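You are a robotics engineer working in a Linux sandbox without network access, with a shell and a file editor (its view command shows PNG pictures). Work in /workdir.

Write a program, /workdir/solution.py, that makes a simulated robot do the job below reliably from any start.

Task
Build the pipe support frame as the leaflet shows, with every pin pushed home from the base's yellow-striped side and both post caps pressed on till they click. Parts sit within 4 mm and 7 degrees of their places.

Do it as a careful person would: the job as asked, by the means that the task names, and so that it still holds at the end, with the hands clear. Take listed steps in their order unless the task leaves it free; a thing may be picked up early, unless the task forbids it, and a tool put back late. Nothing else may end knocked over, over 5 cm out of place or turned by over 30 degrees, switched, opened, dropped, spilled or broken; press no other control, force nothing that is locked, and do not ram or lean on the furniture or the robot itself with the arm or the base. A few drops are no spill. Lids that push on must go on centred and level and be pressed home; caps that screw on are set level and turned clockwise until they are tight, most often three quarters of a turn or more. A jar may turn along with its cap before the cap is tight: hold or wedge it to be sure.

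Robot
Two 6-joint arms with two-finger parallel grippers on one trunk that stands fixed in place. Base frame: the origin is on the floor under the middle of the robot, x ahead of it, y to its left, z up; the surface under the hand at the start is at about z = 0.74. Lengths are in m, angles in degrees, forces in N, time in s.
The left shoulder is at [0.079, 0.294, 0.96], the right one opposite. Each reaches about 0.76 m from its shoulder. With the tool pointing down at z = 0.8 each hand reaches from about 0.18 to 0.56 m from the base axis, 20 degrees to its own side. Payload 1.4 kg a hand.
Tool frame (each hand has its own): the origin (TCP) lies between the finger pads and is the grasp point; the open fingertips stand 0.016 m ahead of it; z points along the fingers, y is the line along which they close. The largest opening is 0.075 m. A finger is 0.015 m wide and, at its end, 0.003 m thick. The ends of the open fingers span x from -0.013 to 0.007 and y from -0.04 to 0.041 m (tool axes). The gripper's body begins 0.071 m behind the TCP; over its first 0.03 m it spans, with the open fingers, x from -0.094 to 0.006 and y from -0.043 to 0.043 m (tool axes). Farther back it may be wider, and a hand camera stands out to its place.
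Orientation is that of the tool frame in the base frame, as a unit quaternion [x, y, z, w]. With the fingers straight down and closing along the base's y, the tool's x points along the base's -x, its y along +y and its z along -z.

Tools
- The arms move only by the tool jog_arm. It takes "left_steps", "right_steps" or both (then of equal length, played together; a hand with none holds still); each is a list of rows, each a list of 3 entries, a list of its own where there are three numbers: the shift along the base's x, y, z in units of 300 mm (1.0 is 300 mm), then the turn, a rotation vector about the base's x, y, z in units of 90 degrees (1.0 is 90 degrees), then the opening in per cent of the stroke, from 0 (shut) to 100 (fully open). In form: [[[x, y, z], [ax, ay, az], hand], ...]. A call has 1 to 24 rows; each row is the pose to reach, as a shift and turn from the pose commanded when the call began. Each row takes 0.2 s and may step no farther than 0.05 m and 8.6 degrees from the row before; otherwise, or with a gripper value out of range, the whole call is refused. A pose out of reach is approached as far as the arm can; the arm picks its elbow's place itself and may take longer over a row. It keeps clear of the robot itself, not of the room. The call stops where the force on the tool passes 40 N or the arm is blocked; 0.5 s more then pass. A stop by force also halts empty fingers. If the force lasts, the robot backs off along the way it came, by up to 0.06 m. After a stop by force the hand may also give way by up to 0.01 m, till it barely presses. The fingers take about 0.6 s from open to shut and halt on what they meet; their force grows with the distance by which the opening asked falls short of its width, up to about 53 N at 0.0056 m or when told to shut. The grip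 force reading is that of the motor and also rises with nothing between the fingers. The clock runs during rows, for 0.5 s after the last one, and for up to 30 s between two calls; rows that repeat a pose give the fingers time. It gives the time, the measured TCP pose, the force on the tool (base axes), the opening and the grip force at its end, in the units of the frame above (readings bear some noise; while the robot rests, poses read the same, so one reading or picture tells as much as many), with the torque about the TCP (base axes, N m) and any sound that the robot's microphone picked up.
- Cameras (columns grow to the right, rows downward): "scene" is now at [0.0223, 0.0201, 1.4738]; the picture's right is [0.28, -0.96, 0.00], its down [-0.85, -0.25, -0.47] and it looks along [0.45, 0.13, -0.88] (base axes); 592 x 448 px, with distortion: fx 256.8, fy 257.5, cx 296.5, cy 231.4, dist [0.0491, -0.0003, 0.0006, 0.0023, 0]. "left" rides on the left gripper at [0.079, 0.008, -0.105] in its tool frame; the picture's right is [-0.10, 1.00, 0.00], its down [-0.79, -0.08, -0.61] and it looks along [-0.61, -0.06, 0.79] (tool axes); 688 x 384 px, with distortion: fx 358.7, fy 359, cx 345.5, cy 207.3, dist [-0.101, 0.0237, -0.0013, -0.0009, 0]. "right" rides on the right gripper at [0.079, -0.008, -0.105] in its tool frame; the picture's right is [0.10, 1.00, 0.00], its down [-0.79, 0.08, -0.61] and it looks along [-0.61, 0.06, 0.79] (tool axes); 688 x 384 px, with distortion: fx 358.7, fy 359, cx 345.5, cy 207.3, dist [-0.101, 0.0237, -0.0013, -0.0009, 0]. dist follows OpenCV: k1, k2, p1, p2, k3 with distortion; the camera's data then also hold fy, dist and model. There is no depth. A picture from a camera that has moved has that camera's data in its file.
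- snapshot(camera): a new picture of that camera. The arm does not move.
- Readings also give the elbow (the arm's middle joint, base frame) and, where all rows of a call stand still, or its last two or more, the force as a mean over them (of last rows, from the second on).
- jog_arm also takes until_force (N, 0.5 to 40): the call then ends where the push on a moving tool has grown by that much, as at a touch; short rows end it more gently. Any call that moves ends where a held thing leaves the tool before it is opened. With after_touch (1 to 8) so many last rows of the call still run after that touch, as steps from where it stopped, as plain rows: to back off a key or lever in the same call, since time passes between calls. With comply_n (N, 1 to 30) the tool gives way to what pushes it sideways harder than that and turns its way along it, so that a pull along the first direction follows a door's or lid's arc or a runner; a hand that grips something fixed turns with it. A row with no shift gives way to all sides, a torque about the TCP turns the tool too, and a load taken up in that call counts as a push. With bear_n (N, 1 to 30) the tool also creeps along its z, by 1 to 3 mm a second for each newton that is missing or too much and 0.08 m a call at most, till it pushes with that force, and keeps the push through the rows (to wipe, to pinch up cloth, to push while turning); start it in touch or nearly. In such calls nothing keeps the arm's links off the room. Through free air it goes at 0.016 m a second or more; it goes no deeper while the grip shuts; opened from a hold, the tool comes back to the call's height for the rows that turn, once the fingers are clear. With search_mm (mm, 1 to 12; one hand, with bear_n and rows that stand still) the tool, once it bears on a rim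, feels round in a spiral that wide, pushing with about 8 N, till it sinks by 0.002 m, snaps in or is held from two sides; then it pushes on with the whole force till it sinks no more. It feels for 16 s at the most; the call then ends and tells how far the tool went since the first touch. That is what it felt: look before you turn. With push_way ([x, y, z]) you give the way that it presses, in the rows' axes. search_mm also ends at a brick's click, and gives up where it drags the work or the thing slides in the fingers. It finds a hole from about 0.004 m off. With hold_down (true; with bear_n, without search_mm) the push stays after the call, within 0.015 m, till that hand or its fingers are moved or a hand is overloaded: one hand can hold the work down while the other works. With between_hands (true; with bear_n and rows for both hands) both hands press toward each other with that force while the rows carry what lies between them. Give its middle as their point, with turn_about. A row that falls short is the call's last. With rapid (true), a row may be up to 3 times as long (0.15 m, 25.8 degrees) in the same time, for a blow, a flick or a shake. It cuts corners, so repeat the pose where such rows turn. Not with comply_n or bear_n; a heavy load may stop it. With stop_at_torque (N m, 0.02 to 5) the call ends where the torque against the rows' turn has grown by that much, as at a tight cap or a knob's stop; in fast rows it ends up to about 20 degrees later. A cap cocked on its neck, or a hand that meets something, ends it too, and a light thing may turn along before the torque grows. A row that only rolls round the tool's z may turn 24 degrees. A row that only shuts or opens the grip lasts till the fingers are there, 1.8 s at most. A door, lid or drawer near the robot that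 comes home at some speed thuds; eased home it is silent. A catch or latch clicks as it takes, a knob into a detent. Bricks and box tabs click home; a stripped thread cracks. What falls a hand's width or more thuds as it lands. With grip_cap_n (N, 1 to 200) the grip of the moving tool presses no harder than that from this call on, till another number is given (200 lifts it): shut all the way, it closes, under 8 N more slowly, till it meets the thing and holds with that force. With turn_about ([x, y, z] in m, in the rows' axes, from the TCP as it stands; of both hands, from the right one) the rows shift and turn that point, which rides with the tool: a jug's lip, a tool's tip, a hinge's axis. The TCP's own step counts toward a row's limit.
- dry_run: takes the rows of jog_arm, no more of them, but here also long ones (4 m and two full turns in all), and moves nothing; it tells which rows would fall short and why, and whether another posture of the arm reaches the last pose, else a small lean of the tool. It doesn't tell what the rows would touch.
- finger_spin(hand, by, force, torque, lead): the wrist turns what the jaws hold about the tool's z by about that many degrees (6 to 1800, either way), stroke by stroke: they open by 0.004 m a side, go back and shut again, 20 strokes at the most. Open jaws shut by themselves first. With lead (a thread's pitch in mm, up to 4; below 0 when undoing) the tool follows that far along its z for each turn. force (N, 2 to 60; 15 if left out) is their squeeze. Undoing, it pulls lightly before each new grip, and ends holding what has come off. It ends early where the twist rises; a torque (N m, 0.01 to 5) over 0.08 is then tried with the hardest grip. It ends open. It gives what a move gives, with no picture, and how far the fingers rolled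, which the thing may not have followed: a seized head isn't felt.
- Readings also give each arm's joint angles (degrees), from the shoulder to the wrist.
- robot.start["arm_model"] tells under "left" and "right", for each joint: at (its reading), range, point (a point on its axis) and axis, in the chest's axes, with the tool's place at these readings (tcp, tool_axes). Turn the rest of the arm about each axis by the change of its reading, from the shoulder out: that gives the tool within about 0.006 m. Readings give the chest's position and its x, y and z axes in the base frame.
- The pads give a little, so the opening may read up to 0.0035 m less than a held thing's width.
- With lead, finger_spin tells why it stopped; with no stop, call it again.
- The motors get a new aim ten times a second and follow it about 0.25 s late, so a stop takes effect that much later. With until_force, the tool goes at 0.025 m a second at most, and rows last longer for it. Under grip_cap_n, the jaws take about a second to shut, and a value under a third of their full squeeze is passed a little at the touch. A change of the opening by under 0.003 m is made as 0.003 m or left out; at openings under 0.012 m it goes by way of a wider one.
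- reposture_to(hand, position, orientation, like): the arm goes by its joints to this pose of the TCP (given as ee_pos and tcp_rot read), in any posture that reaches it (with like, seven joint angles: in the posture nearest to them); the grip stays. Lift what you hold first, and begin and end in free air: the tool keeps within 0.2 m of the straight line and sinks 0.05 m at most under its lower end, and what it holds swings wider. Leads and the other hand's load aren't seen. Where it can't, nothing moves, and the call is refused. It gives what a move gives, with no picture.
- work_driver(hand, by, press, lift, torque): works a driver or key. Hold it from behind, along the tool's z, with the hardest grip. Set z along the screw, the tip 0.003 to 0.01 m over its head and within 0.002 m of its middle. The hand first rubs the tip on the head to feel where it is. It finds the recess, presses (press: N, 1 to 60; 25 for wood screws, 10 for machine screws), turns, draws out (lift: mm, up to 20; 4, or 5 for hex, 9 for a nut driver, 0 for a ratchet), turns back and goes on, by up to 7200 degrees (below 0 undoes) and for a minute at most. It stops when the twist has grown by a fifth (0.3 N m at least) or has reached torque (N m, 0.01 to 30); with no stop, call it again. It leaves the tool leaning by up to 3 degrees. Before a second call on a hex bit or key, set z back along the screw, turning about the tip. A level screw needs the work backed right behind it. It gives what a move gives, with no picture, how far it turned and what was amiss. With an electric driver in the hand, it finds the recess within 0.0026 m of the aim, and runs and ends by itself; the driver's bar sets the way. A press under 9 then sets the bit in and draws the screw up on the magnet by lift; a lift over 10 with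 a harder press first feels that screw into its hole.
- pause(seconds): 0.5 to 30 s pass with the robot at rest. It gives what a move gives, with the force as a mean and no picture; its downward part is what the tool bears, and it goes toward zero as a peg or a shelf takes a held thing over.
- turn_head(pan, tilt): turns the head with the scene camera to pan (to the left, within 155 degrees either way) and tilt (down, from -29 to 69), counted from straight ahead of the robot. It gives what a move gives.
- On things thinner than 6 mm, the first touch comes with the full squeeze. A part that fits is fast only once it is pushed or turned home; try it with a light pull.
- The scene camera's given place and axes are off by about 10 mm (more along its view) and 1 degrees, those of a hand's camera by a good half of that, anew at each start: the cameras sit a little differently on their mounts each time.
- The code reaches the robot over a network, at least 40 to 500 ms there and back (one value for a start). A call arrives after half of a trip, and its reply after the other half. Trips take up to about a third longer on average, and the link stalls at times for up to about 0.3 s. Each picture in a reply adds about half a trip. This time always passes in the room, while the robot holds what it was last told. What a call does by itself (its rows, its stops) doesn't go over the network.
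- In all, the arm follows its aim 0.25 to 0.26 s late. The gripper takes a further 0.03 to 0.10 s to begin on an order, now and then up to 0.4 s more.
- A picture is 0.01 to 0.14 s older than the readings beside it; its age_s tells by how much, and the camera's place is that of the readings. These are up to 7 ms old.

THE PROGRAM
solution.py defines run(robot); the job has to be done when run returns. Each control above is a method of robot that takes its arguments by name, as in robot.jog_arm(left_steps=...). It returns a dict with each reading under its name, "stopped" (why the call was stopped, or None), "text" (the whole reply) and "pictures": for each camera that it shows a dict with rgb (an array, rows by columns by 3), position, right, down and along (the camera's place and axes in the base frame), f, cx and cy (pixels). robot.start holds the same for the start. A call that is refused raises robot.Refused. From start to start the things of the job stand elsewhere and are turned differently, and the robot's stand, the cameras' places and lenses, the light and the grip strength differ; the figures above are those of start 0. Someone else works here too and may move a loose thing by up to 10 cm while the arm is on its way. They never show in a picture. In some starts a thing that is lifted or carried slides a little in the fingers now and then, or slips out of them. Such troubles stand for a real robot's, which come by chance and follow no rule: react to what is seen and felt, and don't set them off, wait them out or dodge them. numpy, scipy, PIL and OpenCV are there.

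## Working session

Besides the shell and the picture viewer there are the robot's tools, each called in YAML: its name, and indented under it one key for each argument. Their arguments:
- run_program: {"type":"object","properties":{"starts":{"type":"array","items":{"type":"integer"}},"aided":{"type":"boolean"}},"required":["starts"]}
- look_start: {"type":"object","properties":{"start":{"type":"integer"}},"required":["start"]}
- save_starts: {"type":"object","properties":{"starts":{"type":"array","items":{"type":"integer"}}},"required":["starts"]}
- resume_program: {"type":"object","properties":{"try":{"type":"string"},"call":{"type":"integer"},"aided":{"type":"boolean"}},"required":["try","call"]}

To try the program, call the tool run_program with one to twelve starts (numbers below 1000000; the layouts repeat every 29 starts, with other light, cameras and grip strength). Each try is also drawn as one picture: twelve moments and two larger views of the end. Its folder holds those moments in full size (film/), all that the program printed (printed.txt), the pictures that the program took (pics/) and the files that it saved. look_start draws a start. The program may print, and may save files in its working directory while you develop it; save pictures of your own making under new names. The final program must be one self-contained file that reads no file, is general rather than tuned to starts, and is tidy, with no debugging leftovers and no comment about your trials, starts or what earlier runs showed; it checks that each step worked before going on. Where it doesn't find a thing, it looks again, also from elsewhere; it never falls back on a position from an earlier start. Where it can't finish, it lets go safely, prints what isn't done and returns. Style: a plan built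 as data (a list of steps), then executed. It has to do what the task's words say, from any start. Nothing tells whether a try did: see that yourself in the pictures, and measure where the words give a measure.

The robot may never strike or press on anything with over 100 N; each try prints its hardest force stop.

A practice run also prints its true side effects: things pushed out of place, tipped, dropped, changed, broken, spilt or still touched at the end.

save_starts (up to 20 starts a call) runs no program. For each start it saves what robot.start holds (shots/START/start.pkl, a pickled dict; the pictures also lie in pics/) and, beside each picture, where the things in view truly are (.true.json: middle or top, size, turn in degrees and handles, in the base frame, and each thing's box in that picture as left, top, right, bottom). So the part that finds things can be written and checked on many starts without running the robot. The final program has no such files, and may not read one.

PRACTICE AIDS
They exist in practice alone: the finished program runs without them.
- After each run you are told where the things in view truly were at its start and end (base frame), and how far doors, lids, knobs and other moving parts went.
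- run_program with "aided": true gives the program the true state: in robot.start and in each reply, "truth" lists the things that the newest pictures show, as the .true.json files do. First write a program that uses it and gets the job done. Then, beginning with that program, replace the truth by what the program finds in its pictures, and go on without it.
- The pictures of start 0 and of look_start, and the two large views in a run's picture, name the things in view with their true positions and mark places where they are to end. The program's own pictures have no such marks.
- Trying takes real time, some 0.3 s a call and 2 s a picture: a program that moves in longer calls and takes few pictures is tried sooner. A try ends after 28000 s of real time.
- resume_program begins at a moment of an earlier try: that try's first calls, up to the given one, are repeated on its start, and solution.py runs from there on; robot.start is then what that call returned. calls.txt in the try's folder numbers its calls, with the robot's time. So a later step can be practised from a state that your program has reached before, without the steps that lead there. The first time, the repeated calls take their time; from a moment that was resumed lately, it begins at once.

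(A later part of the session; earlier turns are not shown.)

```bash
cd /workdir; cat src/50_arm.py src/55_bench.py
```

```text
# ---------------------------------------------------------------- an arm

class Setback(Exception):
    """A step didn't go as planned; it may be tried again."""


WOBBLE = spread(0.6, 0.1)
MARGIN = 0.025
HELD_UP = 4 * MM
FORBIDDEN = Obstacles([(np.eye(4), ROOM[:1] + [-0.014, 0.014])])


class Arm:
    """One arm. Its poses are true ones: the belief holds the flaws by which its readings differ.

    The joints trail their command, so they are commanded past the posture that is wanted, by `trim`.
    """

    def __init__(self, bench, name, side):
        self.bench, self.belief, self.name, self.side = bench, bench.belief, name, side
        rest = rest_frames(side)
        self.links = np.array([rest[0], *(inverse(rest[:-1]) @ rest[1:])])
        self.limbs = [(joint, apply(inverse(rest[joint]) @ shift(y=0.3 * side), beads(a, b, 0.7 * radius) * MM), radius * MM)
                      for joint, a, b, radius in LIMBS]
        self.reading = self.joints = self.command = self.width = self.load = self.retreat = None
        self.trim = np.zeros(6)
        self.opening = STROKE
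        self.belief.set((self, 0), np.eye(4), spread(14, (1, 1, 0.6)))
        for joint, offset in enumerate((0.7, 0.7, 3.5, 3, 3), start=1):
            self.belief.set((self, joint), np.eye(4), spread(0.6, (0.1, 0.1, offset)))
        self.belief.set((self, "wobble"), np.eye(4), WOBBLE)
        self.belief.set((self, "camera"), MOUNTS[name], spread((3.5, 3.5, 7), 0.6))

    def take_in(self, reply):
        self.reading = pose(reply[self.name + "_ee_pos"], Rotation.from_quat(reply[self.name + "_tcp_rot"]).as_matrix())
        self.width = reply[self.name + "_width"] / MM
        before, self.joints = self.joints, joints_for(self.side, self.reading[None])[0]
        if before is not None:
            self.belief.fade((self, "wobble"), np.exp(-np.linalg.norm(self.joints - before) / 15), WOBBLE)

    def guess(self):
        """The tool's pose."""
        guess = self.belief.fixed(np.eye(4))
        for joint, angle in enumerate(self.joints - REST):
            guess = guess @ self.links[joint] @ self.belief[self, joint] @ spin(EZ, angle)
        return guess @ self.belief[self, "wobble"] @ self.links[6]

    def camera(self):
        return self.guess() @ self.belief[self, "camera"]

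    def frames(self, joints):
        means = self.belief.means
        flawed = [self.links[joint] @ means[self, joint] for joint in range(6)]
        return chain(flawed + [means[self, "wobble"] @ self.links[6]], joints)

    @property
    def tool(self):
        return self.frames(self.joints)[0, 6]

    def readings(self, joints):
        return chain(self.links, joints)[:, 6]

    def solve(self, tools):
        """The joint readings at which the tool truly takes these poses."""
        shape, tools = tools.shape[:-2], tools.reshape(-1, 4, 4)
        joints = joints_for(self.side, tools)
        for _ in range(5):
            joints = joints_for(self.side, self.readings(joints) @ inverse(self.frames(joints)[:, 6]) @ tools)
        return joints.reshape(*shape, 6)

    def clouds(self, joints, opening=None, laden=True):
        """The arm, its hand and its load at these postures, as Obstacles.room takes them."""
        frames = self.frames(joints)
        clouds = [(frames[:, joint], points, radius) for joint, points, radius in self.limbs]
        clouds.append((frames[:, 6], hand_skin(self.width if opening is None else opening), 0))
        if self.load and laden:
            clouds.append((frames[:, 6] @ self.belief.means[self.load], self.load.shape.skin, 0))
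        return clouds

    def room(self, obstacles, joints, opening=None, laden=True):
        """The free room round the arm at these postures. Its controller keeps the camera off the stand, as read."""
        joint, points, radius = self.limbs[-1]
        as_read = FORBIDDEN.room([(chain(self.links, joints)[:, joint], points, radius)])
        return np.minimum(obstacles.room(self.clouds(joints, opening, laden)), np.where(as_read > 0, 5 * as_read + 3 * MM, as_read))

    def bodies(self, joints=None):
        """The arm and its hand as boxes, as Obstacles takes them."""
        frames = self.frames(self.joints if joints is None else joints)[0]
        bodies = [(frames[6], hand_shape(round(self.width)).bulk)]
        for joint, points, radius in self.limbs:
            along = points[-1] - points[0]
            turn = Rotation.align_vectors([along], [EZ])[0].as_matrix()
            bulk = [(-radius, radius), (-radius, radius), (-radius, np.linalg.norm(along) + radius)]
            bodies.append((frames[joint] @ pose(points[0], turn), np.array([bulk])))
        return bodies

    def rate(self, sweeps, obstacles, opening=None, least=2.5 * MM, ample=10 * MM, laden=False):
        """What each of some runs of tool poses costs in nearness to obstacles and joint limits; inf if it can't be."""
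        joints = joints_for(self.side, sweeps.reshape(-1, 4, 4)).reshape(*sweeps.shape[:2], 6)
        likely = joint_slack(joints).min(axis=1) > -12
        if likely.any():
            joints[likely] = self.solve(sweeps[likely])
        slack = joint_slack(joints).min(axis=1)
        cost, reached = np.full(len(sweeps), np.inf), slack > 3
        if reached.any():
            room = self.room(obstacles, joints[reached].reshape(-1, 6), opening, laden)
            room = room.reshape(reached.sum(), -1).min(axis=1)
            tight = np.clip((ample - room) / (ample - least), 0, None)
            cost[reached] = np.where(room > least, 3 * tight ** 2 + np.clip(1.5 - slack[reached] / 8, 0, None) ** 2, np.inf)
        return cost

    def rows(self, postures):
        """jog_arm's rows that lead through these postures."""
        start, readings = self.readings(self.command)[0], self.readings(postures + self.trim)
        turns = Rotation.from_matrix(readings[:, :3, :3] @ start[:3, :3].T).as_rotvec() / (90 * DEG)
        moves = (readings[:, :3, 3] - start[:3, 3]) / 0.3
        return [[move.tolist(), turn.tolist(), 100 * self.opening / STROKE] for move, turn in zip(moves, turns)]

    @property
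    def wanted(self):
        return self.command - self.trim

    def swing(self, goal, touching=False, rows=1):
        """Straight in joint angles to a posture."""
        for count in itertools.count(rows):
            postures = np.linspace(self.wanted, goal, count + 1)
            path = self.readings(postures)
            if all(distance < 0.03 and angle < 6.5 for distance, angle in map(gap, path, path[1:])):
                return self.bench.jog({self: postures[1:]}, touching)

    def glide(self, goal, pace=10, touching=False):
        """In a straight line to a pose, at pace mm a row."""
        postures = self.solve(line_between(self.frames(self.wanted)[0, 6], goal, pace, 4))
        if joint_slack(postures[-1]) < min(0.5, joint_slack(self.joints)):
            raise Setback(f"the {self.name} hand can't reach")
        return self.bench.jog({self: postures}, touching)

    def lean(self, tool, point, force):
        """Bears on what the hand touches at point with a force (N), so that the joints' give leaves the tool's pose."""
        posture = self.solve(tool)
        axes = self.frames(posture)[0, :6]
        torques = np.cross(axes[:, :3, 2], point - axes[:, :3, 3]) @ force
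        return self.swing(posture + torques / STIFFNESS, touching=True, rows=3)

    def settle(self, goal, within=0.6):
        """Glides to a pose again and again till the joints' friction lets the tool rest within so many mm."""
        for _ in range(6):
            distance, angle = gap(self.tool, goal)
            if distance < within * MM and angle < 0.7 * within:
                break
            self.glide(goal)

    def short_of(self, goal, way, points):
        """How far the hindmost of some points (tool axes) lies short of its place with the tool at goal."""
        return ((apply(goal, points) - apply(self.tool, points)) @ way).max()

    def run_up(self, goal, way, short):
        """Comes along `way` in small steps till it is short of goal by so much, and tries again till it is dead on line."""
        for _ in range(3):
            for back in (7, 4.5, 2, 0):
                mark = pose(-way * (short + back * MM)) @ goal
                self.glide(mark, 4)
            if np.linalg.norm(np.cross((mark - self.tool)[:3, 3], way)) < 0.6 * MM:
                break

    def probe(self, goal, way, marks, points):
        """Goes along `way` through marks (m short of goal) till something holds it up; gives how far short it stays."""
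        for mark in marks:
            self.glide(pose(-way * mark) @ goal, 4, touching=True)
            short = self.short_of(goal, way, points)
            if short - mark > HELD_UP:
                self.glide(pose(-way * (short - 1.5 * MM)) @ goal, 4, touching=True)
                break
        return short

    def back_out(self):
        """Goes straight back to where the hand was last free."""
        goal, self.retreat = self.retreat, None
        self.glide(goal, 6, touching=True)

    def travel(self, goal):
        """To a pose, on a way that keeps clear of everything known."""
        ends = np.array([self.joints, self.solve(goal)])
        if joint_slack(ends[1]) < 1:
            raise Setback(f"the {self.name} hand can't reach")
        obstacles = self.bench.obstacles(self)
        rooms = self.room(obstacles, ends)
        tools = np.array([self.tool, goal])
        raised = [shift(z=up) @ tool @ shift(z=-back) @ spin(EY, -pitch) for tool in tools
                  for up in (0, 0.04, 0.1, 0.16) for back in (0, 0.05, 0.1) for pitch in (0, 25)]
        hints = self.solve(np.array(raised))
        for margin in self.bench.caution * MARGIN * np.array([1, 0.6, 0.35]):
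            def spare(joints):
                away = np.linalg.norm((joints[:, None] - ends) * LEVERS, axis=2)
                needed = np.minimum(rooms - 0.3 * np.abs(rooms) - 0.5 * MM + 0.1 * away, margin).min(axis=1)
                return self.room(obstacles, joints) - needed

            route = find_route(*ends, hints, spare, self.bench.rng)
            if route is not None:
                for corner in route:
                    self.swing(corner)
                    if np.linalg.norm((self.joints - corner) * LEVERS) > 0.015:
                        raise Setback(f"the {self.name} hand stops short")
                return
        raise Setback(f"the {self.name} hand finds no free way")

    def withdraw(self):
        """Backs the hand straight off whatever lies between or before its fingers."""
        obstacles = self.bench.obstacles(self)
        for length in (0.06, 0.04, 0.02):
            sweeps = ways_out(self.tool[None], length)[0, :, 1:]
            cost = self.rate(sweeps, obstacles, least=-4 * MM, ample=20 * MM, laden=True)
            if np.isfinite(cost.min()):
                self.glide(sweeps[cost.argmin(), -1])
                return

    def set_grip(self, opening, touching=False):
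        self.opening = min(opening, STROKE)
        self.swing(self.wanted, touching, rows=4)


def ways_out(tools, length):
    """For each tool pose, three straight runs away from it: backwards, upwards and between the two."""
    back = -tools[:, None, :3, 2]
    ways = unit(back + np.array([0, 1, 100])[:, None] * EZ)
    return shifts(ways[:, :, None] * np.array([0, 0.25, 0.55, 1])[:, None] * length) @ tools[:, None, None]


# ---------------------------------------------------------------- the bench: things, arms and cameras

FIT_FLOOR = spread(0.3, 0.1)
SUPPORT = {"base": 0.5, "post": 0.5, "bar": 0.5, "pin": 0.5, "cradle": 0.55, "cap": 0.55, "rack": 0.4, "holder": 0.4,
           "leaflet": 0.5}


def size_of(cov):
    """How far off, in m, a point some 2 cm from a pose's origin may be."""
    return np.sqrt(np.diag(cov) @ [1, 1, 1, 4e-4, 4e-4, 4e-4] / 3)


class Thing:
    """A thing on the bench. The belief holds its pose in its parent's axes: an arm's, the base's, or the room's."""

    def __init__(self, kind):
        self.kind, self.shape, self.parent = kind, SHAPES[kind], None

    @property
    def loose(self):
        return self.parent is None and self.kind in GRIPS


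class Bench:
    def __init__(self, robot):
        self.robot, self.belief, self.rng = robot, Belief(), np.random.default_rng(0)
        self.things, self.keep_out, self.caution = [], [], 1.6
        self.arms = [Arm(self, "left", 1), Arm(self, "right", -1)]
        self.lenses = {}
        self.belief.set("scene", np.eye(4), spread((6, 6, 11), 0.9))
        for arm in self.arms:
            arm.take_in(robot.start)
            arm.command = arm.joints
            near_enough = Fit(arm.reading, np.diag([1 / 0.007 ** 2] * 3 + [0] * 3))
            self.belief.learn(arm.guess(), near_enough, FIT_FLOOR)

    def other(self, arm):
        return self.arms[arm is self.arms[0]]

    def of_kind(self, kind):
        return [thing for thing in self.things if thing.kind == kind]

    def guess(self, thing):
        if isinstance(thing, Arm):
            return thing.guess()
        return self.guess(thing.parent) @ self.belief[thing] if thing.parent else self.belief[thing]

    def place(self, thing):
        if isinstance(thing, Arm):
            return thing.tool
        return self.place(thing.parent) @ self.belief.means[thing] if thing.parent else self.belief.means[thing]

    def put(self, thing, parent, place, cov):
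        """From now on the thing stands at place in its parent's axes."""
        for arm in self.arms:
            arm.load = thing if arm is parent else None if arm.load is thing else arm.load
        thing.parent = parent
        self.belief.set(thing, place, cov)
        if thing not in self.things:
            self.things.append(thing)
        return thing

    def lose(self, thing):
        """Forgets a thing that is no longer where it was."""
        self.put(thing, None, np.eye(4), spread(0, 0))
        self.things.remove(thing)

    def bodies(self, things):
        return [(self.place(thing), thing.shape.bulk) for thing in things]

    def obstacles(self, arm=None, but=(), more=(), arms=True):
        """All that the arm has to keep clear of, but for some things, and with more bodies."""
        bodies = self.bodies(thing for thing in self.things if thing not in but and (not arm or thing.parent is not arm))
        others = self.other(arm).bodies() if arm and arms else []
        return Obstacles([(np.eye(4), ROOM), *self.keep_out, *bodies, *others, *more])

    def gap_to_fixtures(self, thing, places):
        """The least room between a thing at some places and all that is not to be moved."""
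        fixtures = self.bodies(other for other in self.things if other.parent is None and not other.loose and other is not thing)
        return Obstacles(self.keep_out + fixtures).room([(places.reshape(-1, 4, 4), thing.shape.skin, 0)]).min()

    def loose_in(self, bodies):
        """The loose parts that lie in or close by some boxes."""
        obstacles = Obstacles(bodies)
        return [part for part in self.things
                if part.loose and obstacles.room([(self.place(part)[None], part.shape.skin, 0)])[0] < 0.012]

    def jog(self, paths, touching=False):
        """Leads arms through equally long runs of postures. Unless they are touching, their trims follow their lag."""
        for first in range(0, len(next(iter(paths.values()))), 22):
            pieces = {arm: path[first:first + 22] for arm, path in paths.items()}
            reply = self.robot.jog_arm(**{arm.name + "_steps": arm.rows(piece) for arm, piece in pieces.items()})
            for arm in self.arms:
                arm.take_in(reply)
            for arm, piece in pieces.items():
                arm.command = piece[-1] + arm.trim
                if reply["stopped"] or any(key.startswith(arm.name + " hand out of reach") for key in reply):
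                    arm.command, arm.trim = arm.joints, np.zeros(6)
                elif not touching:
                    arm.trim = np.clip(arm.command - arm.joints, -FREE_LAG, FREE_LAG)
            if reply["stopped"]:
                raise Setback(reply["stopped"])
        return reply

    # ------------------------------------------------------------ seeing

    def snap(self, arm=None):
        """A picture by a hand's camera, or by the scene camera."""
        name = arm.name if arm else "scene"
        picture = self.lenses[name] = Picture(self.robot.snapshot(camera=name)["pictures"][name], arm)
        return picture

    def eye(self, picture):
        return picture.arm.camera() if picture.arm else self.belief.fixed(picture.given) @ self.belief["scene"]

    def screens(self, arm, but=()):
        """What may stand between the arm's camera and a thing, other than its own hand."""
        found = [(self.place(thing), thing.shape.solids, 0.8 * MM) for thing in self.things if thing not in but]
        for other in self.arms:
            if other is not arm:
                limbs = other.bodies()[1:]
                found.append((other.tool, hand_solids(round(other.width)), 3 * MM))
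                found += [(place, [Solid(list(itertools.product(*bulk[0])))], 0) for place, bulk in limbs]
        return found + [(np.eye(4), [STAND], 3 * MM)]

    def screen_off(self, picture, camera, screens, place, shape, slack=0.0):
        """Tells the picture which of the screens may hide a shape at place from a camera."""
        back = inverse(camera)
        picture.blockers = []
        if picture.arm:
            hand = inverse(self.belief.means[picture.arm, "camera"])
            picture.blockers.append((hand, hand_solids(round(picture.arm.width)), 1.2 * MM))
        target = apply(back @ place, shape.skin)
        seen = picture.project(target)
        low, high, far = seen.min(axis=0) - 8 - slack, seen.max(axis=0) + 8 + slack, target[:, 2].max()
        for where, solids, margin in screens:
            corners = apply(back @ where, np.vstack([solid.corners for solid in solids]))
            pixels = picture.project(corners)
            if corners[:, 2].min() < far and corners[:, 2].max() > 0 and (
                    corners[:, 2].min() < 0.02 or ((pixels.max(axis=0) > low) & (pixels.min(axis=0) < high)).all()):
                picture.blockers.append((back @ where, solids, margin))

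    def match(self, picture, thing, slack=0):
        """Fits a thing in a picture; slack is the covariance of a move that it may have made."""
        eye = self.eye(picture)
        guess = eye.inverse() @ self.guess(thing)
        self.screen_off(picture, eye.mean, self.screens(picture.arm, [thing]), self.place(thing), thing.shape, 40)
        return fit(picture, thing.shape, guess.mean, self.belief.doubt(guess) + FIT_FLOOR + slack)

    def measure(self, picture, thing):
        """Refines a thing's pose from a picture. Gives None if too little of it is in view, else whether it is there."""
        found = self.match(picture, thing)
        if found.points < 12:
            return None
        if found.support < SUPPORT[thing.kind] or found.surprise > 30:
            return False
        self.belief.learn(self.eye(picture).inverse() @ self.guess(thing), found, FIT_FLOOR)
        return True

    def follow(self, pictures, thing, slack):
        """Looks whether a thing has made a move of covariance slack, and if so takes that over. Gives whether it has."""
        means, start = self.belief.means, self.belief.means[thing]
        options = [start @ inverse(self.place(thing)) @ self.eye(picture).mean @ self.match(picture, thing, slack).place
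                   for picture in pictures]
        scores = []
        for option in (start, *options):
            means[thing] = option
            fits = [self.match(picture, thing, slack / 100) for picture in pictures]
            scores.append(np.mean([found.support * found.points / (found.points + 10) for found in fits]))
        best = int(np.argmax(scores[1:]))
        moved = scores[1 + best] > max(scores[0] + 0.08, SUPPORT[thing.kind] - 0.05)
        means[thing] = options[best] if moved else start
        if moved:
            self.belief.loosen(thing, slack / 10)
        return moved

    def measure_hand(self, picture):
        """Learns from the fingers in a picture how the camera sits on the hand."""
        arm = picture.arm
        guess, picture.blockers = self.belief[arm, "camera"].inverse(), []
        found = fit(picture, hand_shape(round(arm.width)), guess.mean, self.belief.doubt(guess) + FIT_FLOOR, 4)
        if found.support > 0.5:
            self.belief.learn(guess, found, spread((0.7, 0.3, 1.2), 0.3))

    def look(self, arm, thing, slack, landmarks=()):
        """Takes a picture and measures a thing that may have moved by slack; gives whether it was seen."""
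        picture = self.snap(arm)
        for landmark in landmarks:
            self.measure(picture, landmark)
        self.follow([picture], thing, slack)
        return bool(self.measure(picture, thing))

    def viewpoints(self, arm, point, distances, more=()):
        """Tool poses, free to take, from which the arm's camera has a point in the part that the fingers leave open."""
        mount = self.belief.means[arm, "camera"]
        yaws = np.arange(-100, 101, 25) - 25 * arm.side + self.rng.uniform(-12, 12)
        tools = np.array([pose(point) @ tool_turn(yaw, pitch) @ pose(-apply(mount, unit([0, -0.22, 1]) * distance))
                          for yaw in yaws for pitch in (-15, 0, 15, 30, 45) for distance in distances])
        margin = self.caution * 0.018
        cost = arm.rate(tools[:, None], self.obstacles(arm, more=more), least=margin, ample=margin + 0.01, laden=True)
        return tools[np.isfinite(cost)]

    def best_view(self, arm, point, things, wanted, more=()):
        """The tool pose from which a look at the things leaves least doubt about the wanted guesses."""
        tools = self.viewpoints(arm, point, (0.17, 0.23, 0.31), more)
        tools = tools[self.rng.permutation(len(tools))[:36]]
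        picture, mount = self.lenses[arm.name], self.belief.means[arm, "camera"]
        guesses = [self.guess(thing) for thing in things]
        screens = [self.screens(arm, [thing]) for thing in things]
        here, best = arm.joints, (np.inf, None)
        for tool, joints in zip(tools, arm.solve(tools)):
            arm.joints = joints
            eye = arm.camera().inverse()
            arm.joints = here
            slopes, noises = [], []
            for thing, guess, screen in zip(things, guesses, screens):
                self.screen_off(picture, tool @ mount, screen, guess.mean, thing.shape)
                outline = Outline(picture, thing.shape, (eye @ guess).mean)
                if len(outline.at) >= 20:
                    jacobian = outline.jacobian()
                    slopes.append((eye @ guess).slope)
                    noises.append(np.linalg.inv((jacobian.T * outline.weight) @ jacobian + np.eye(6)) + FIT_FLOOR)
            if slopes:
                left = [self.belief.doubt_after(guess, np.vstack(slopes), block_diag(*noises)) for guess in wanted]
                score = max(map(size_of, left)) * (1 + 0.3 * np.linalg.norm((joints - here) * LEVERS))
                best = min(best, (score, tool), key=lambda pair: pair[0])
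        return best[1]
```

```bash
cd /workdir; cat src/60_grips.py src/65_survey.py src/70_handle.py
```

```text
# ---------------------------------------------------------------- ways to hold the parts, and their places

PAD = np.array([-1, 0, 6]) * MM
FINGERTIP = np.array([1, 0, 16]) * MM


class Grips:
    """The ways to hold or push a kind of part: the tool's poses in its axes, its widths there (mm) and their costs.

    Each way comes from a spot (point in mm, turn of the jaws, width, cost) and a lean about the line
    along which the jaws close. The twins are the turns that leave the part looking the same.
    """

    def __init__(self, spots, leans, best_lean, twins, cants=(0,), contact=PAD):
        ways = [(pose(np.array(point) * MM) @ tool_turn(turn, lean) @ pose(-contact), width,
                 cost + min(((abs(lean) - best_lean) / 50) ** 2, 2)) for point, turn, width, cost in spots for lean in leans]
        self.holds, self.widths, self.costs = map(np.array, zip(*ways))
        self.twins, self.cants = np.array(twins), np.array(cants)
        self.every = np.ones(len(ways), bool)


def turns_about(axis, count):
    return [spin(axis, 360 * i / count) for i in range(count)]


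CANTS = 0, -9, 9, -18, 18
ALL_ROUND = *range(-165, -60, 15), *range(-60, 61, 10), *range(75, 181, 15)
GRIPS = {
    "post": Grips([((0, 0, z), 0, 30, cost) for z, cost in ((168, 0), (148, 0), (117, 0.2), (85, 0.5))],
                  ALL_ROUND, 20, turns_about(EZ, 4), CANTS),
    "bar": Grips([((x, 0, 18), 0, 30, (x / 35) ** 2) for x in (-58, -40, -30, -15, 15, 30, 40, 58)],
                 range(-40, 41, 8), 0, turns_about(EZ, 2), CANTS),
    "pin": Grips([((-33, 0, 5), 0, 18, 0), ((-36, 0, 5), 0, 18, 0.5), ((-34, 0, 7.5), 0, 18, 1), ((-30, 0, 7.5), 180, 18, 1)],
                 (0, 10, *range(20, 51, 5)), 35, turns_about(EX, 36)),
    "cradle": Grips([((0, 0, 20), 0, 39, 0), ((0, 0, 27), 90, 44, 0.3)], ALL_ROUND, 10, turns_about(EZ, 2), CANTS),
    "cap": Grips([((0, 0, 18), 0, 36, 0)], ALL_ROUND, 10, turns_about(EZ, 4), CANTS),
}
PUSHES = {
    "post": Grips([((0, 0, POST_LENGTH), 0, 24, 0)], range(-20, 21, 10), 0, turns_about(EZ, 4), contact=FINGERTIP),
    "bar": Grips([((x, 0, BAR_HEIGHT), 0, 12, abs(x) / 10) for x in (-30, -15, 15, 30)], range(-30, 31, 10), 0,
                 turns_about(EZ, 2), contact=FINGERTIP),
    "pin": Grips([((-PIN_TIP - 2, 0, 0), 0, 0, 0)], range(30, 76, 5), 55, turns_about(EX, 36), contact=FINGERTIP),
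    "cradle": Grips([((0, 0, 22), 0, 0, 0)], range(-30, 31, 10), 0, turns_about(EZ, 4), contact=FINGERTIP),
    "cap": Grips([((0, 0, CAP_HEIGHT), 0, 0, 0)], range(-20, 21, 5), 0, turns_about(EZ, 24), contact=FINGERTIP),
}
# How each kind can lie on the table; the first is the one from which it is built in.
RESTS = {
    "post": [np.eye(4), shift(-0.095, 0, 0.015) @ spin(EY, 90)],
    "bar": [np.eye(4), shift(0, 0.015, 0.02) @ spin(EX, 90)],
    "pin": [shift(z=0.0069) @ spin(EY, 5.6)],
    "cradle": [np.eye(4), shift(z=0.03) @ spin(EX, 180), shift(0, 0.015, 0.0195) @ spin(EX, 90),
               shift(-0.015, 0, 0.022) @ spin(EY, 90)],
    "cap": [np.eye(4), shift(z=0.023) @ spin(EX, 180), shift(-0.012, 0, 0.018) @ spin(EY, 90)],
}


@dataclass(eq=False)
class Slot:
    """A part's place in the base's axes. It slides in by `travel` (m) along `way`, led by the parts in `led_by`."""
    name: str
    kind: str
    place: np.ndarray
    way: np.ndarray
    travel: float
    led_by: tuple = ()
    part: Thing = None
    clicked: bool = False


def post_slot(side):
    return Slot(f"{SIDES[side]} post", "post", shift(side * POST_X * MM, 0, PLATE * MM), -EZ, (SOCKET_TOP - PLATE) * MM)


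def pin_slot(post, hole):
    in_socket = PLATE + hole < SOCKET_TOP
    face = SOCKET_HALF if in_socket else POST_HALF
    place = post.place @ shift(0, (-face - PIN_SHOULDER) * MM, hole * MM) @ spin(EZ, 90)
    return Slot(f"pin at {hole} mm in the {post.name}", "pin", place, EY, (PIN_TIP - PIN_SHOULDER) * MM,
                () if in_socket else (post,))


def bar_slot(name, posts, hole):
    return Slot(f"{name} crossbar", "bar", shift(z=(PLATE + hole + HOLE) * MM), -EZ, (POST_LENGTH - hole - HOLE) * MM, posts)


def cradle_slot(bar):
    place = bar.place @ shift(z=(BAR_HEIGHT - CRADLE_LEGS) * MM)
    return Slot(f"cradle on the {bar.name}", "cradle", place, -EZ, CRADLE_LEGS * MM, (bar,))


def cap_slot(post):
    place = post.place @ shift(z=(POST_LENGTH - CAP_PLUG) * MM)
    return Slot(f"cap on the {post.name}", "cap", place, -EZ, CAP_PLUG * MM, (post,))


SIDES = {-1: "left", 1: "right"}


def leaflet_slots():
    """The places in the order in which the leaflet fills them."""
    posts = tuple(post_slot(side) for side in SIDES)
    lower, upper = (bar_slot(name, posts, hole) for name, hole in zip(("lower", "upper"), RINGED_HOLES))
    return [*posts,
            *(pin_slot(post, POST_HOLES[0]) for post in posts),
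            *(pin_slot(post, RINGED_HOLES[0]) for post in posts),
            lower,
            cradle_slot(lower),
            *(pin_slot(post, RINGED_HOLES[1]) for post in posts),
            upper,
            cradle_slot(upper),
            *(cap_slot(post) for post in posts)]


HOVER = 0.012
PLAY = 14


def by_width(grips, chosen, rate):
    """Costs for the chosen ways to hold, rated in groups of one width; inf for the others."""
    costs = None
    for width in np.unique(grips.widths[chosen]):
        group = np.flatnonzero(chosen & (grips.widths == width))
        found = rate(grips.holds[group], width)
        costs = np.full((len(chosen), *found.shape[1:]), np.inf) if costs is None else costs
        costs[group] = found
    return costs


def pick_sweeps(place, holds, grips):
    """Tool poses up from a part at place, by hold, twin, cant, way out and distance."""
    tools = place @ grips.twins @ holds[:, None]
    axes = unit(np.cross(tools[..., :3, 1], EZ))
    turns = Rotation.from_rotvec((axes[:, :, None] * grips.cants[:, None] * DEG).reshape(-1, 3)).as_matrix()
    canted = np.repeat(tools[:, :, None], len(grips.cants), axis=2).reshape(-1, 4, 4) @ pose(PAD)
    canted[:, :3, :3] = turns @ canted[:, :3, :3]
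    return ways_out(canted @ pose(-PAD), 0.05).reshape(*tools.shape[:2], len(grips.cants), 3, 4, 4, 4)


def pick_costs(arm, grips, place, obstacles, chosen):
    """What it costs to take a part from place, by hold, twin, cant and way in."""
    def rate(holds, width):
        sweeps = pick_sweeps(place, holds, grips)
        cost = np.full(sweeps.shape[:4], np.inf)
        jaws = sweeps[:, :, 0, 0, 0, 2, :3]
        live = (np.abs(jaws[..., 1]) < (0.3 if len(grips.twins) > 4 else 0.72)) & (jaws[..., 2] < 0.1)
        if live.any():
            cost[live] = arm.rate(sweeps[live].reshape(-1, 4, 4, 4), obstacles, width + PLAY).reshape(-1, *cost.shape[2:])
        return cost + (8 * jaws[..., 1, None, None]) ** 2 + (grips.cants[:, None] / 9.0) ** 2

    return by_width(grips, chosen, rate)


def put_sweeps(goals, way, travel, holds):
    """Tool poses from a part's goals back out of its place, by hold, goal and distance."""
    backs = shifts(-way * np.r_[np.linspace(0, travel, 2 + int(travel / 0.03)), travel + HOVER][:, None])
    return backs @ (goals @ holds[:, None])[:, :, None]


def put_costs(arm, grips, goals, way, travel, obstacles, chosen):
    """What it costs to bring a part to each of some goals, by hold and goal."""
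    def rate(holds, width):
        sweeps = put_sweeps(goals, way, travel, holds)
        return arm.rate(sweeps.reshape(-1, *sweeps.shape[2:]), obstacles, width + 8).reshape(sweeps.shape[:2])

    return by_width(grips, chosen, rate)


class Surveyor:
    def __init__(self, bench):
        self.bench = bench


# ---------------------------------------------------------------- taking parts up and putting them down

ON_TABLE = spread((1, 1, 0.2), (0.05, 0.05, 1))
NUDGED = spread((25, 25, 0.3), (0.05, 0.05, 12))
GRIPPED = spread((1, 0.4, 1), (0.6, 1.2, 0.6))
SLID = spread((5, 0.5, 5), (1, 7, 1))


def in_axes(place, cov):
    """A covariance given in the axes of a pose's parent, at the pose's origin, turned into its own axes."""
    turn = adjoint(inverse(pose(turn=place[:3, :3])))
    return turn @ cov @ turn.T


def parking(arm):
    """Where a hand is out of the other's way and out of the scene camera's view of the table."""
    return shift(0.16, 0.5 * arm.side, 1.0) @ tool_turn(60 * arm.side, 10)


@dataclass
class Grasp:
    """A way to take a part: the indices are those of pick_costs."""
    cost: float
    arm: Arm
    part: Thing
    hold: int
    twin: int
    cant: int
    way: int


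class Handler:
    def __init__(self, bench):
        self.bench, self.belief = bench, bench.belief
        self.reserved = []

    def park(self, arm):
        if gap(arm.tool, parking(arm))[0] > 0.03:
            arm.travel(parking(arm))

    def picks(self, arm, part, place, chosen):
        """pick_costs for a part, were it to lie at place."""
        obstacles = self.bench.obstacles(arm, [part], [(place, part.shape.bulk)], arms=False)
        return pick_costs(arm, GRIPS[part.kind], place, obstacles, chosen)

    def choose(self, part, later, place=None):
        """The cheapest grasp of a part, given what each arm's holds cost later on, or None."""
        grasps = []
        for arm, costs in later.items():
            if np.isfinite(costs).any():
                total = self.picks(arm, part, self.bench.place(part) if place is None else place, np.isfinite(costs))
                total += (costs + GRIPS[part.kind].costs)[:, None, None, None]
                grasps.append(Grasp(total.min(), arm, part, *np.unravel_index(total.argmin(), total.shape)))
        return min((grasp for grasp in grasps if np.isfinite(grasp.cost)), key=lambda grasp: grasp.cost, default=None)

    def approach(self, grasp):
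        """The tool's poses from the grasp outwards."""
        grips = GRIPS[grasp.part.kind]
        sweeps = pick_sweeps(self.bench.place(grasp.part), grips.holds[[grasp.hold]], grips)
        return sweeps[0, grasp.twin, grasp.cant, grasp.way]

    def confirm(self, arm, part):
        """Measures a part that is about to be taken, and makes sure that it still lies as the grasp was planned."""
        before = self.bench.place(part)
        self.belief.loosen(part, in_axes(before, ON_TABLE))
        if not self.bench.look(arm, part, in_axes(before, NUDGED / (16 if part.kind == "pin" else 1))):
            raise Setback(f"a {part.kind} isn't where it was")
        distance, angle = gap(before, self.bench.place(part))
        if distance > 0.01 or angle > 8:
            raise Setback(f"a {part.kind} has moved")

    def take(self, grasp):
        """Grips a part and lifts it."""
        arm, part, grips = grasp.arm, grasp.part, GRIPS[grasp.part.kind]
        self.park(self.bench.other(arm))
        arm.opening = STROKE
        arm.travel(self.approach(grasp)[3])
        self.confirm(arm, part)
        arm.opening = grips.widths[grasp.hold] + PLAY
        arm.glide(self.approach(grasp)[3])
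        arm.glide(self.approach(grasp)[2])
        self.bench.measure(self.bench.snap(arm), part)
        arm.glide(self.approach(grasp)[1])
        arm.settle(self.approach(grasp)[0], 0.8)
        off = step_between(self.approach(grasp)[0] @ pose(PAD), arm.tool @ pose(PAD))
        if np.linalg.norm(off[:3]) > 4 * MM:
            raise Setback(f"something keeps the fingers off a {part.kind}")
        arm.set_grip(0, touching=True)
        if abs(arm.width - grips.widths[grasp.hold]) > 5:
            raise Setback(f"the {part.kind} isn't between the fingers")
        hold = nudge(grips.holds[grasp.hold] @ pose(PAD), off * [1, 0, 1, 0, 1, 0]) @ pose(-PAD)
        self.bench.put(part, arm, inverse(hold), spread(0, 0))
        self.loosen_load(arm, GRIPPED * (4 if grasp.cant else 1))
        arm.glide(shift(z=0.02) @ arm.tool, 5)
        arm.withdraw()
        self.check_load(arm, [self.bench.snap(arm)])

    def about_pads(self, arm, cov):
        """A covariance of the load's pose in the fingers, given in tool axes about the pads, in the load's axes."""
        to_load = adjoint(inverse(self.belief.means[arm.load]) @ pose(PAD))
        return to_load @ cov @ to_load.T

    def loosen_load(self, arm, cov):
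        self.belief.loosen(arm.load, self.about_pads(arm, cov))

    def check_load(self, arm, pictures):
        """Measures how the load sits in the fingers, where it may have slid; gives whether it sits as it did."""
        if arm.width < 8:
            raise Setback(f"the {arm.load.kind} has slipped out")
        self.loosen_load(arm, SLID / 400)
        slid = self.bench.follow(pictures, arm.load, self.about_pads(arm, SLID))
        return any([self.bench.measure(picture, arm.load) for picture in pictures]) and not slid

    def spots(self, part, rest):
        """Free places for a part to rest in, by spot and turn; the spots nearest to it come first."""
        here = self.bench.place(part)[:3, 3]
        grid = np.array([(x, y, TABLE) for x in np.arange(0.21, 0.6, 0.025) for y in np.arange(-0.6, 0.6, 0.025)])
        grid = grid[np.argsort(np.linalg.norm(grid - here, axis=1))]
        places = shifts(grid)[:, None] @ np.array(turns_about(EZ, 8)) @ rest
        others = self.bench.bodies(thing for thing in self.bench.things if thing is not part)
        obstacles = Obstacles([(shift(0.03, 0, -0.05), ROOM[:1]), *self.bench.keep_out, *others, *self.reserved])
        corners = np.vstack([list(itertools.product(*limits)) for limits in part.shape.bulk])
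        flat = places.reshape(-1, 4, 4)
        free = self.bench.bare(corners @ np.swapaxes(flat[:, :3, :3], 1, 2) + flat[:, None, :3, 3]).all(axis=1)
        free[free] = obstacles.room([(flat[free], part.shape.skin, 0)]) > 0.022
        found, free = [], free.reshape(places.shape[:2])
        for i in np.flatnonzero(free.any(axis=1)):
            if all(np.linalg.norm(grid[i] - grid[j]) > 0.055 or (free[i] & ~free[j]).any() for j in found):
                found.append(i)
        return [places[i][free[i]] for i in found]

    def set_down(self, arm, place):
        """Puts the load down on the table."""
        part = arm.load
        arm.travel(shift(z=HOVER + 0.008) @ place @ inverse(self.belief.means[part]))
        self.check_load(arm, [self.bench.snap(arm)])
        goal = place @ inverse(self.belief.means[part])
        arm.glide(shift(z=0.008) @ goal)
        arm.probe(goal, -EZ, np.arange(4, -16, -2.5) * MM, [PAD])
        arm.set_grip(arm.width + 12)
        self.bench.put(part, None, place, in_axes(place, 4 * ON_TABLE))
        arm.withdraw()
        arm.set_grip(STROKE)
        self.bench.look(arm, part, in_axes(place, NUDGED / 9))

    def move(self, part, rests, suits):
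        """Moves a part to the nearest free place that suits(place); gives whether there is one that a hand can do."""
        grips, here = GRIPS[part.kind], self.bench.place(part)
        picks = {arm: self.picks(arm, part, here, grips.every).min(axis=(1, 2, 3)) for arm in self.bench.arms}
        for rest, (arm, costs) in itertools.product(rests, sorted(picks.items(), key=lambda item: item[1].min())):
            usable = costs + grips.costs < (costs + grips.costs).min() + 5
            obstacles = self.bench.obstacles(arm, [part], arms=False)
            for places in self.spots(part, rest)[:40 if usable.any() else 0]:
                later = put_costs(arm, grips, places, -EZ, 0, obstacles, usable)
                totals = (later + (costs + grips.costs)[:, None]).min(axis=0)
                for i in np.argsort(totals)[:4]:
                    if np.isfinite(totals[i]) and suits(places[i]):
                        self.take(self.choose(part, {arm: later[:, i]}))
                        self.set_down(arm, places[i])
                        return True
        return False

    def unload(self, arm):
        """Puts down what the hand holds, in any way that it can rest."""
        part, hold = arm.load, inverse(self.belief.means[arm.load])
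        obstacles = self.bench.obstacles(arm)
        for rest in RESTS[part.kind]:
            for places in self.spots(part, rest):
                places = (places[:, None] @ GRIPS[part.kind].twins).reshape(-1, 4, 4)
                costs = arm.rate(put_sweeps(places, -EZ, 0, hold[None])[0], obstacles, arm.width + 10, least=0)
                if np.isfinite(costs.min()):
                    return self.set_down(arm, places[costs.argmin()])
        raise Setback(f"no place to put the {part.kind} down")
```

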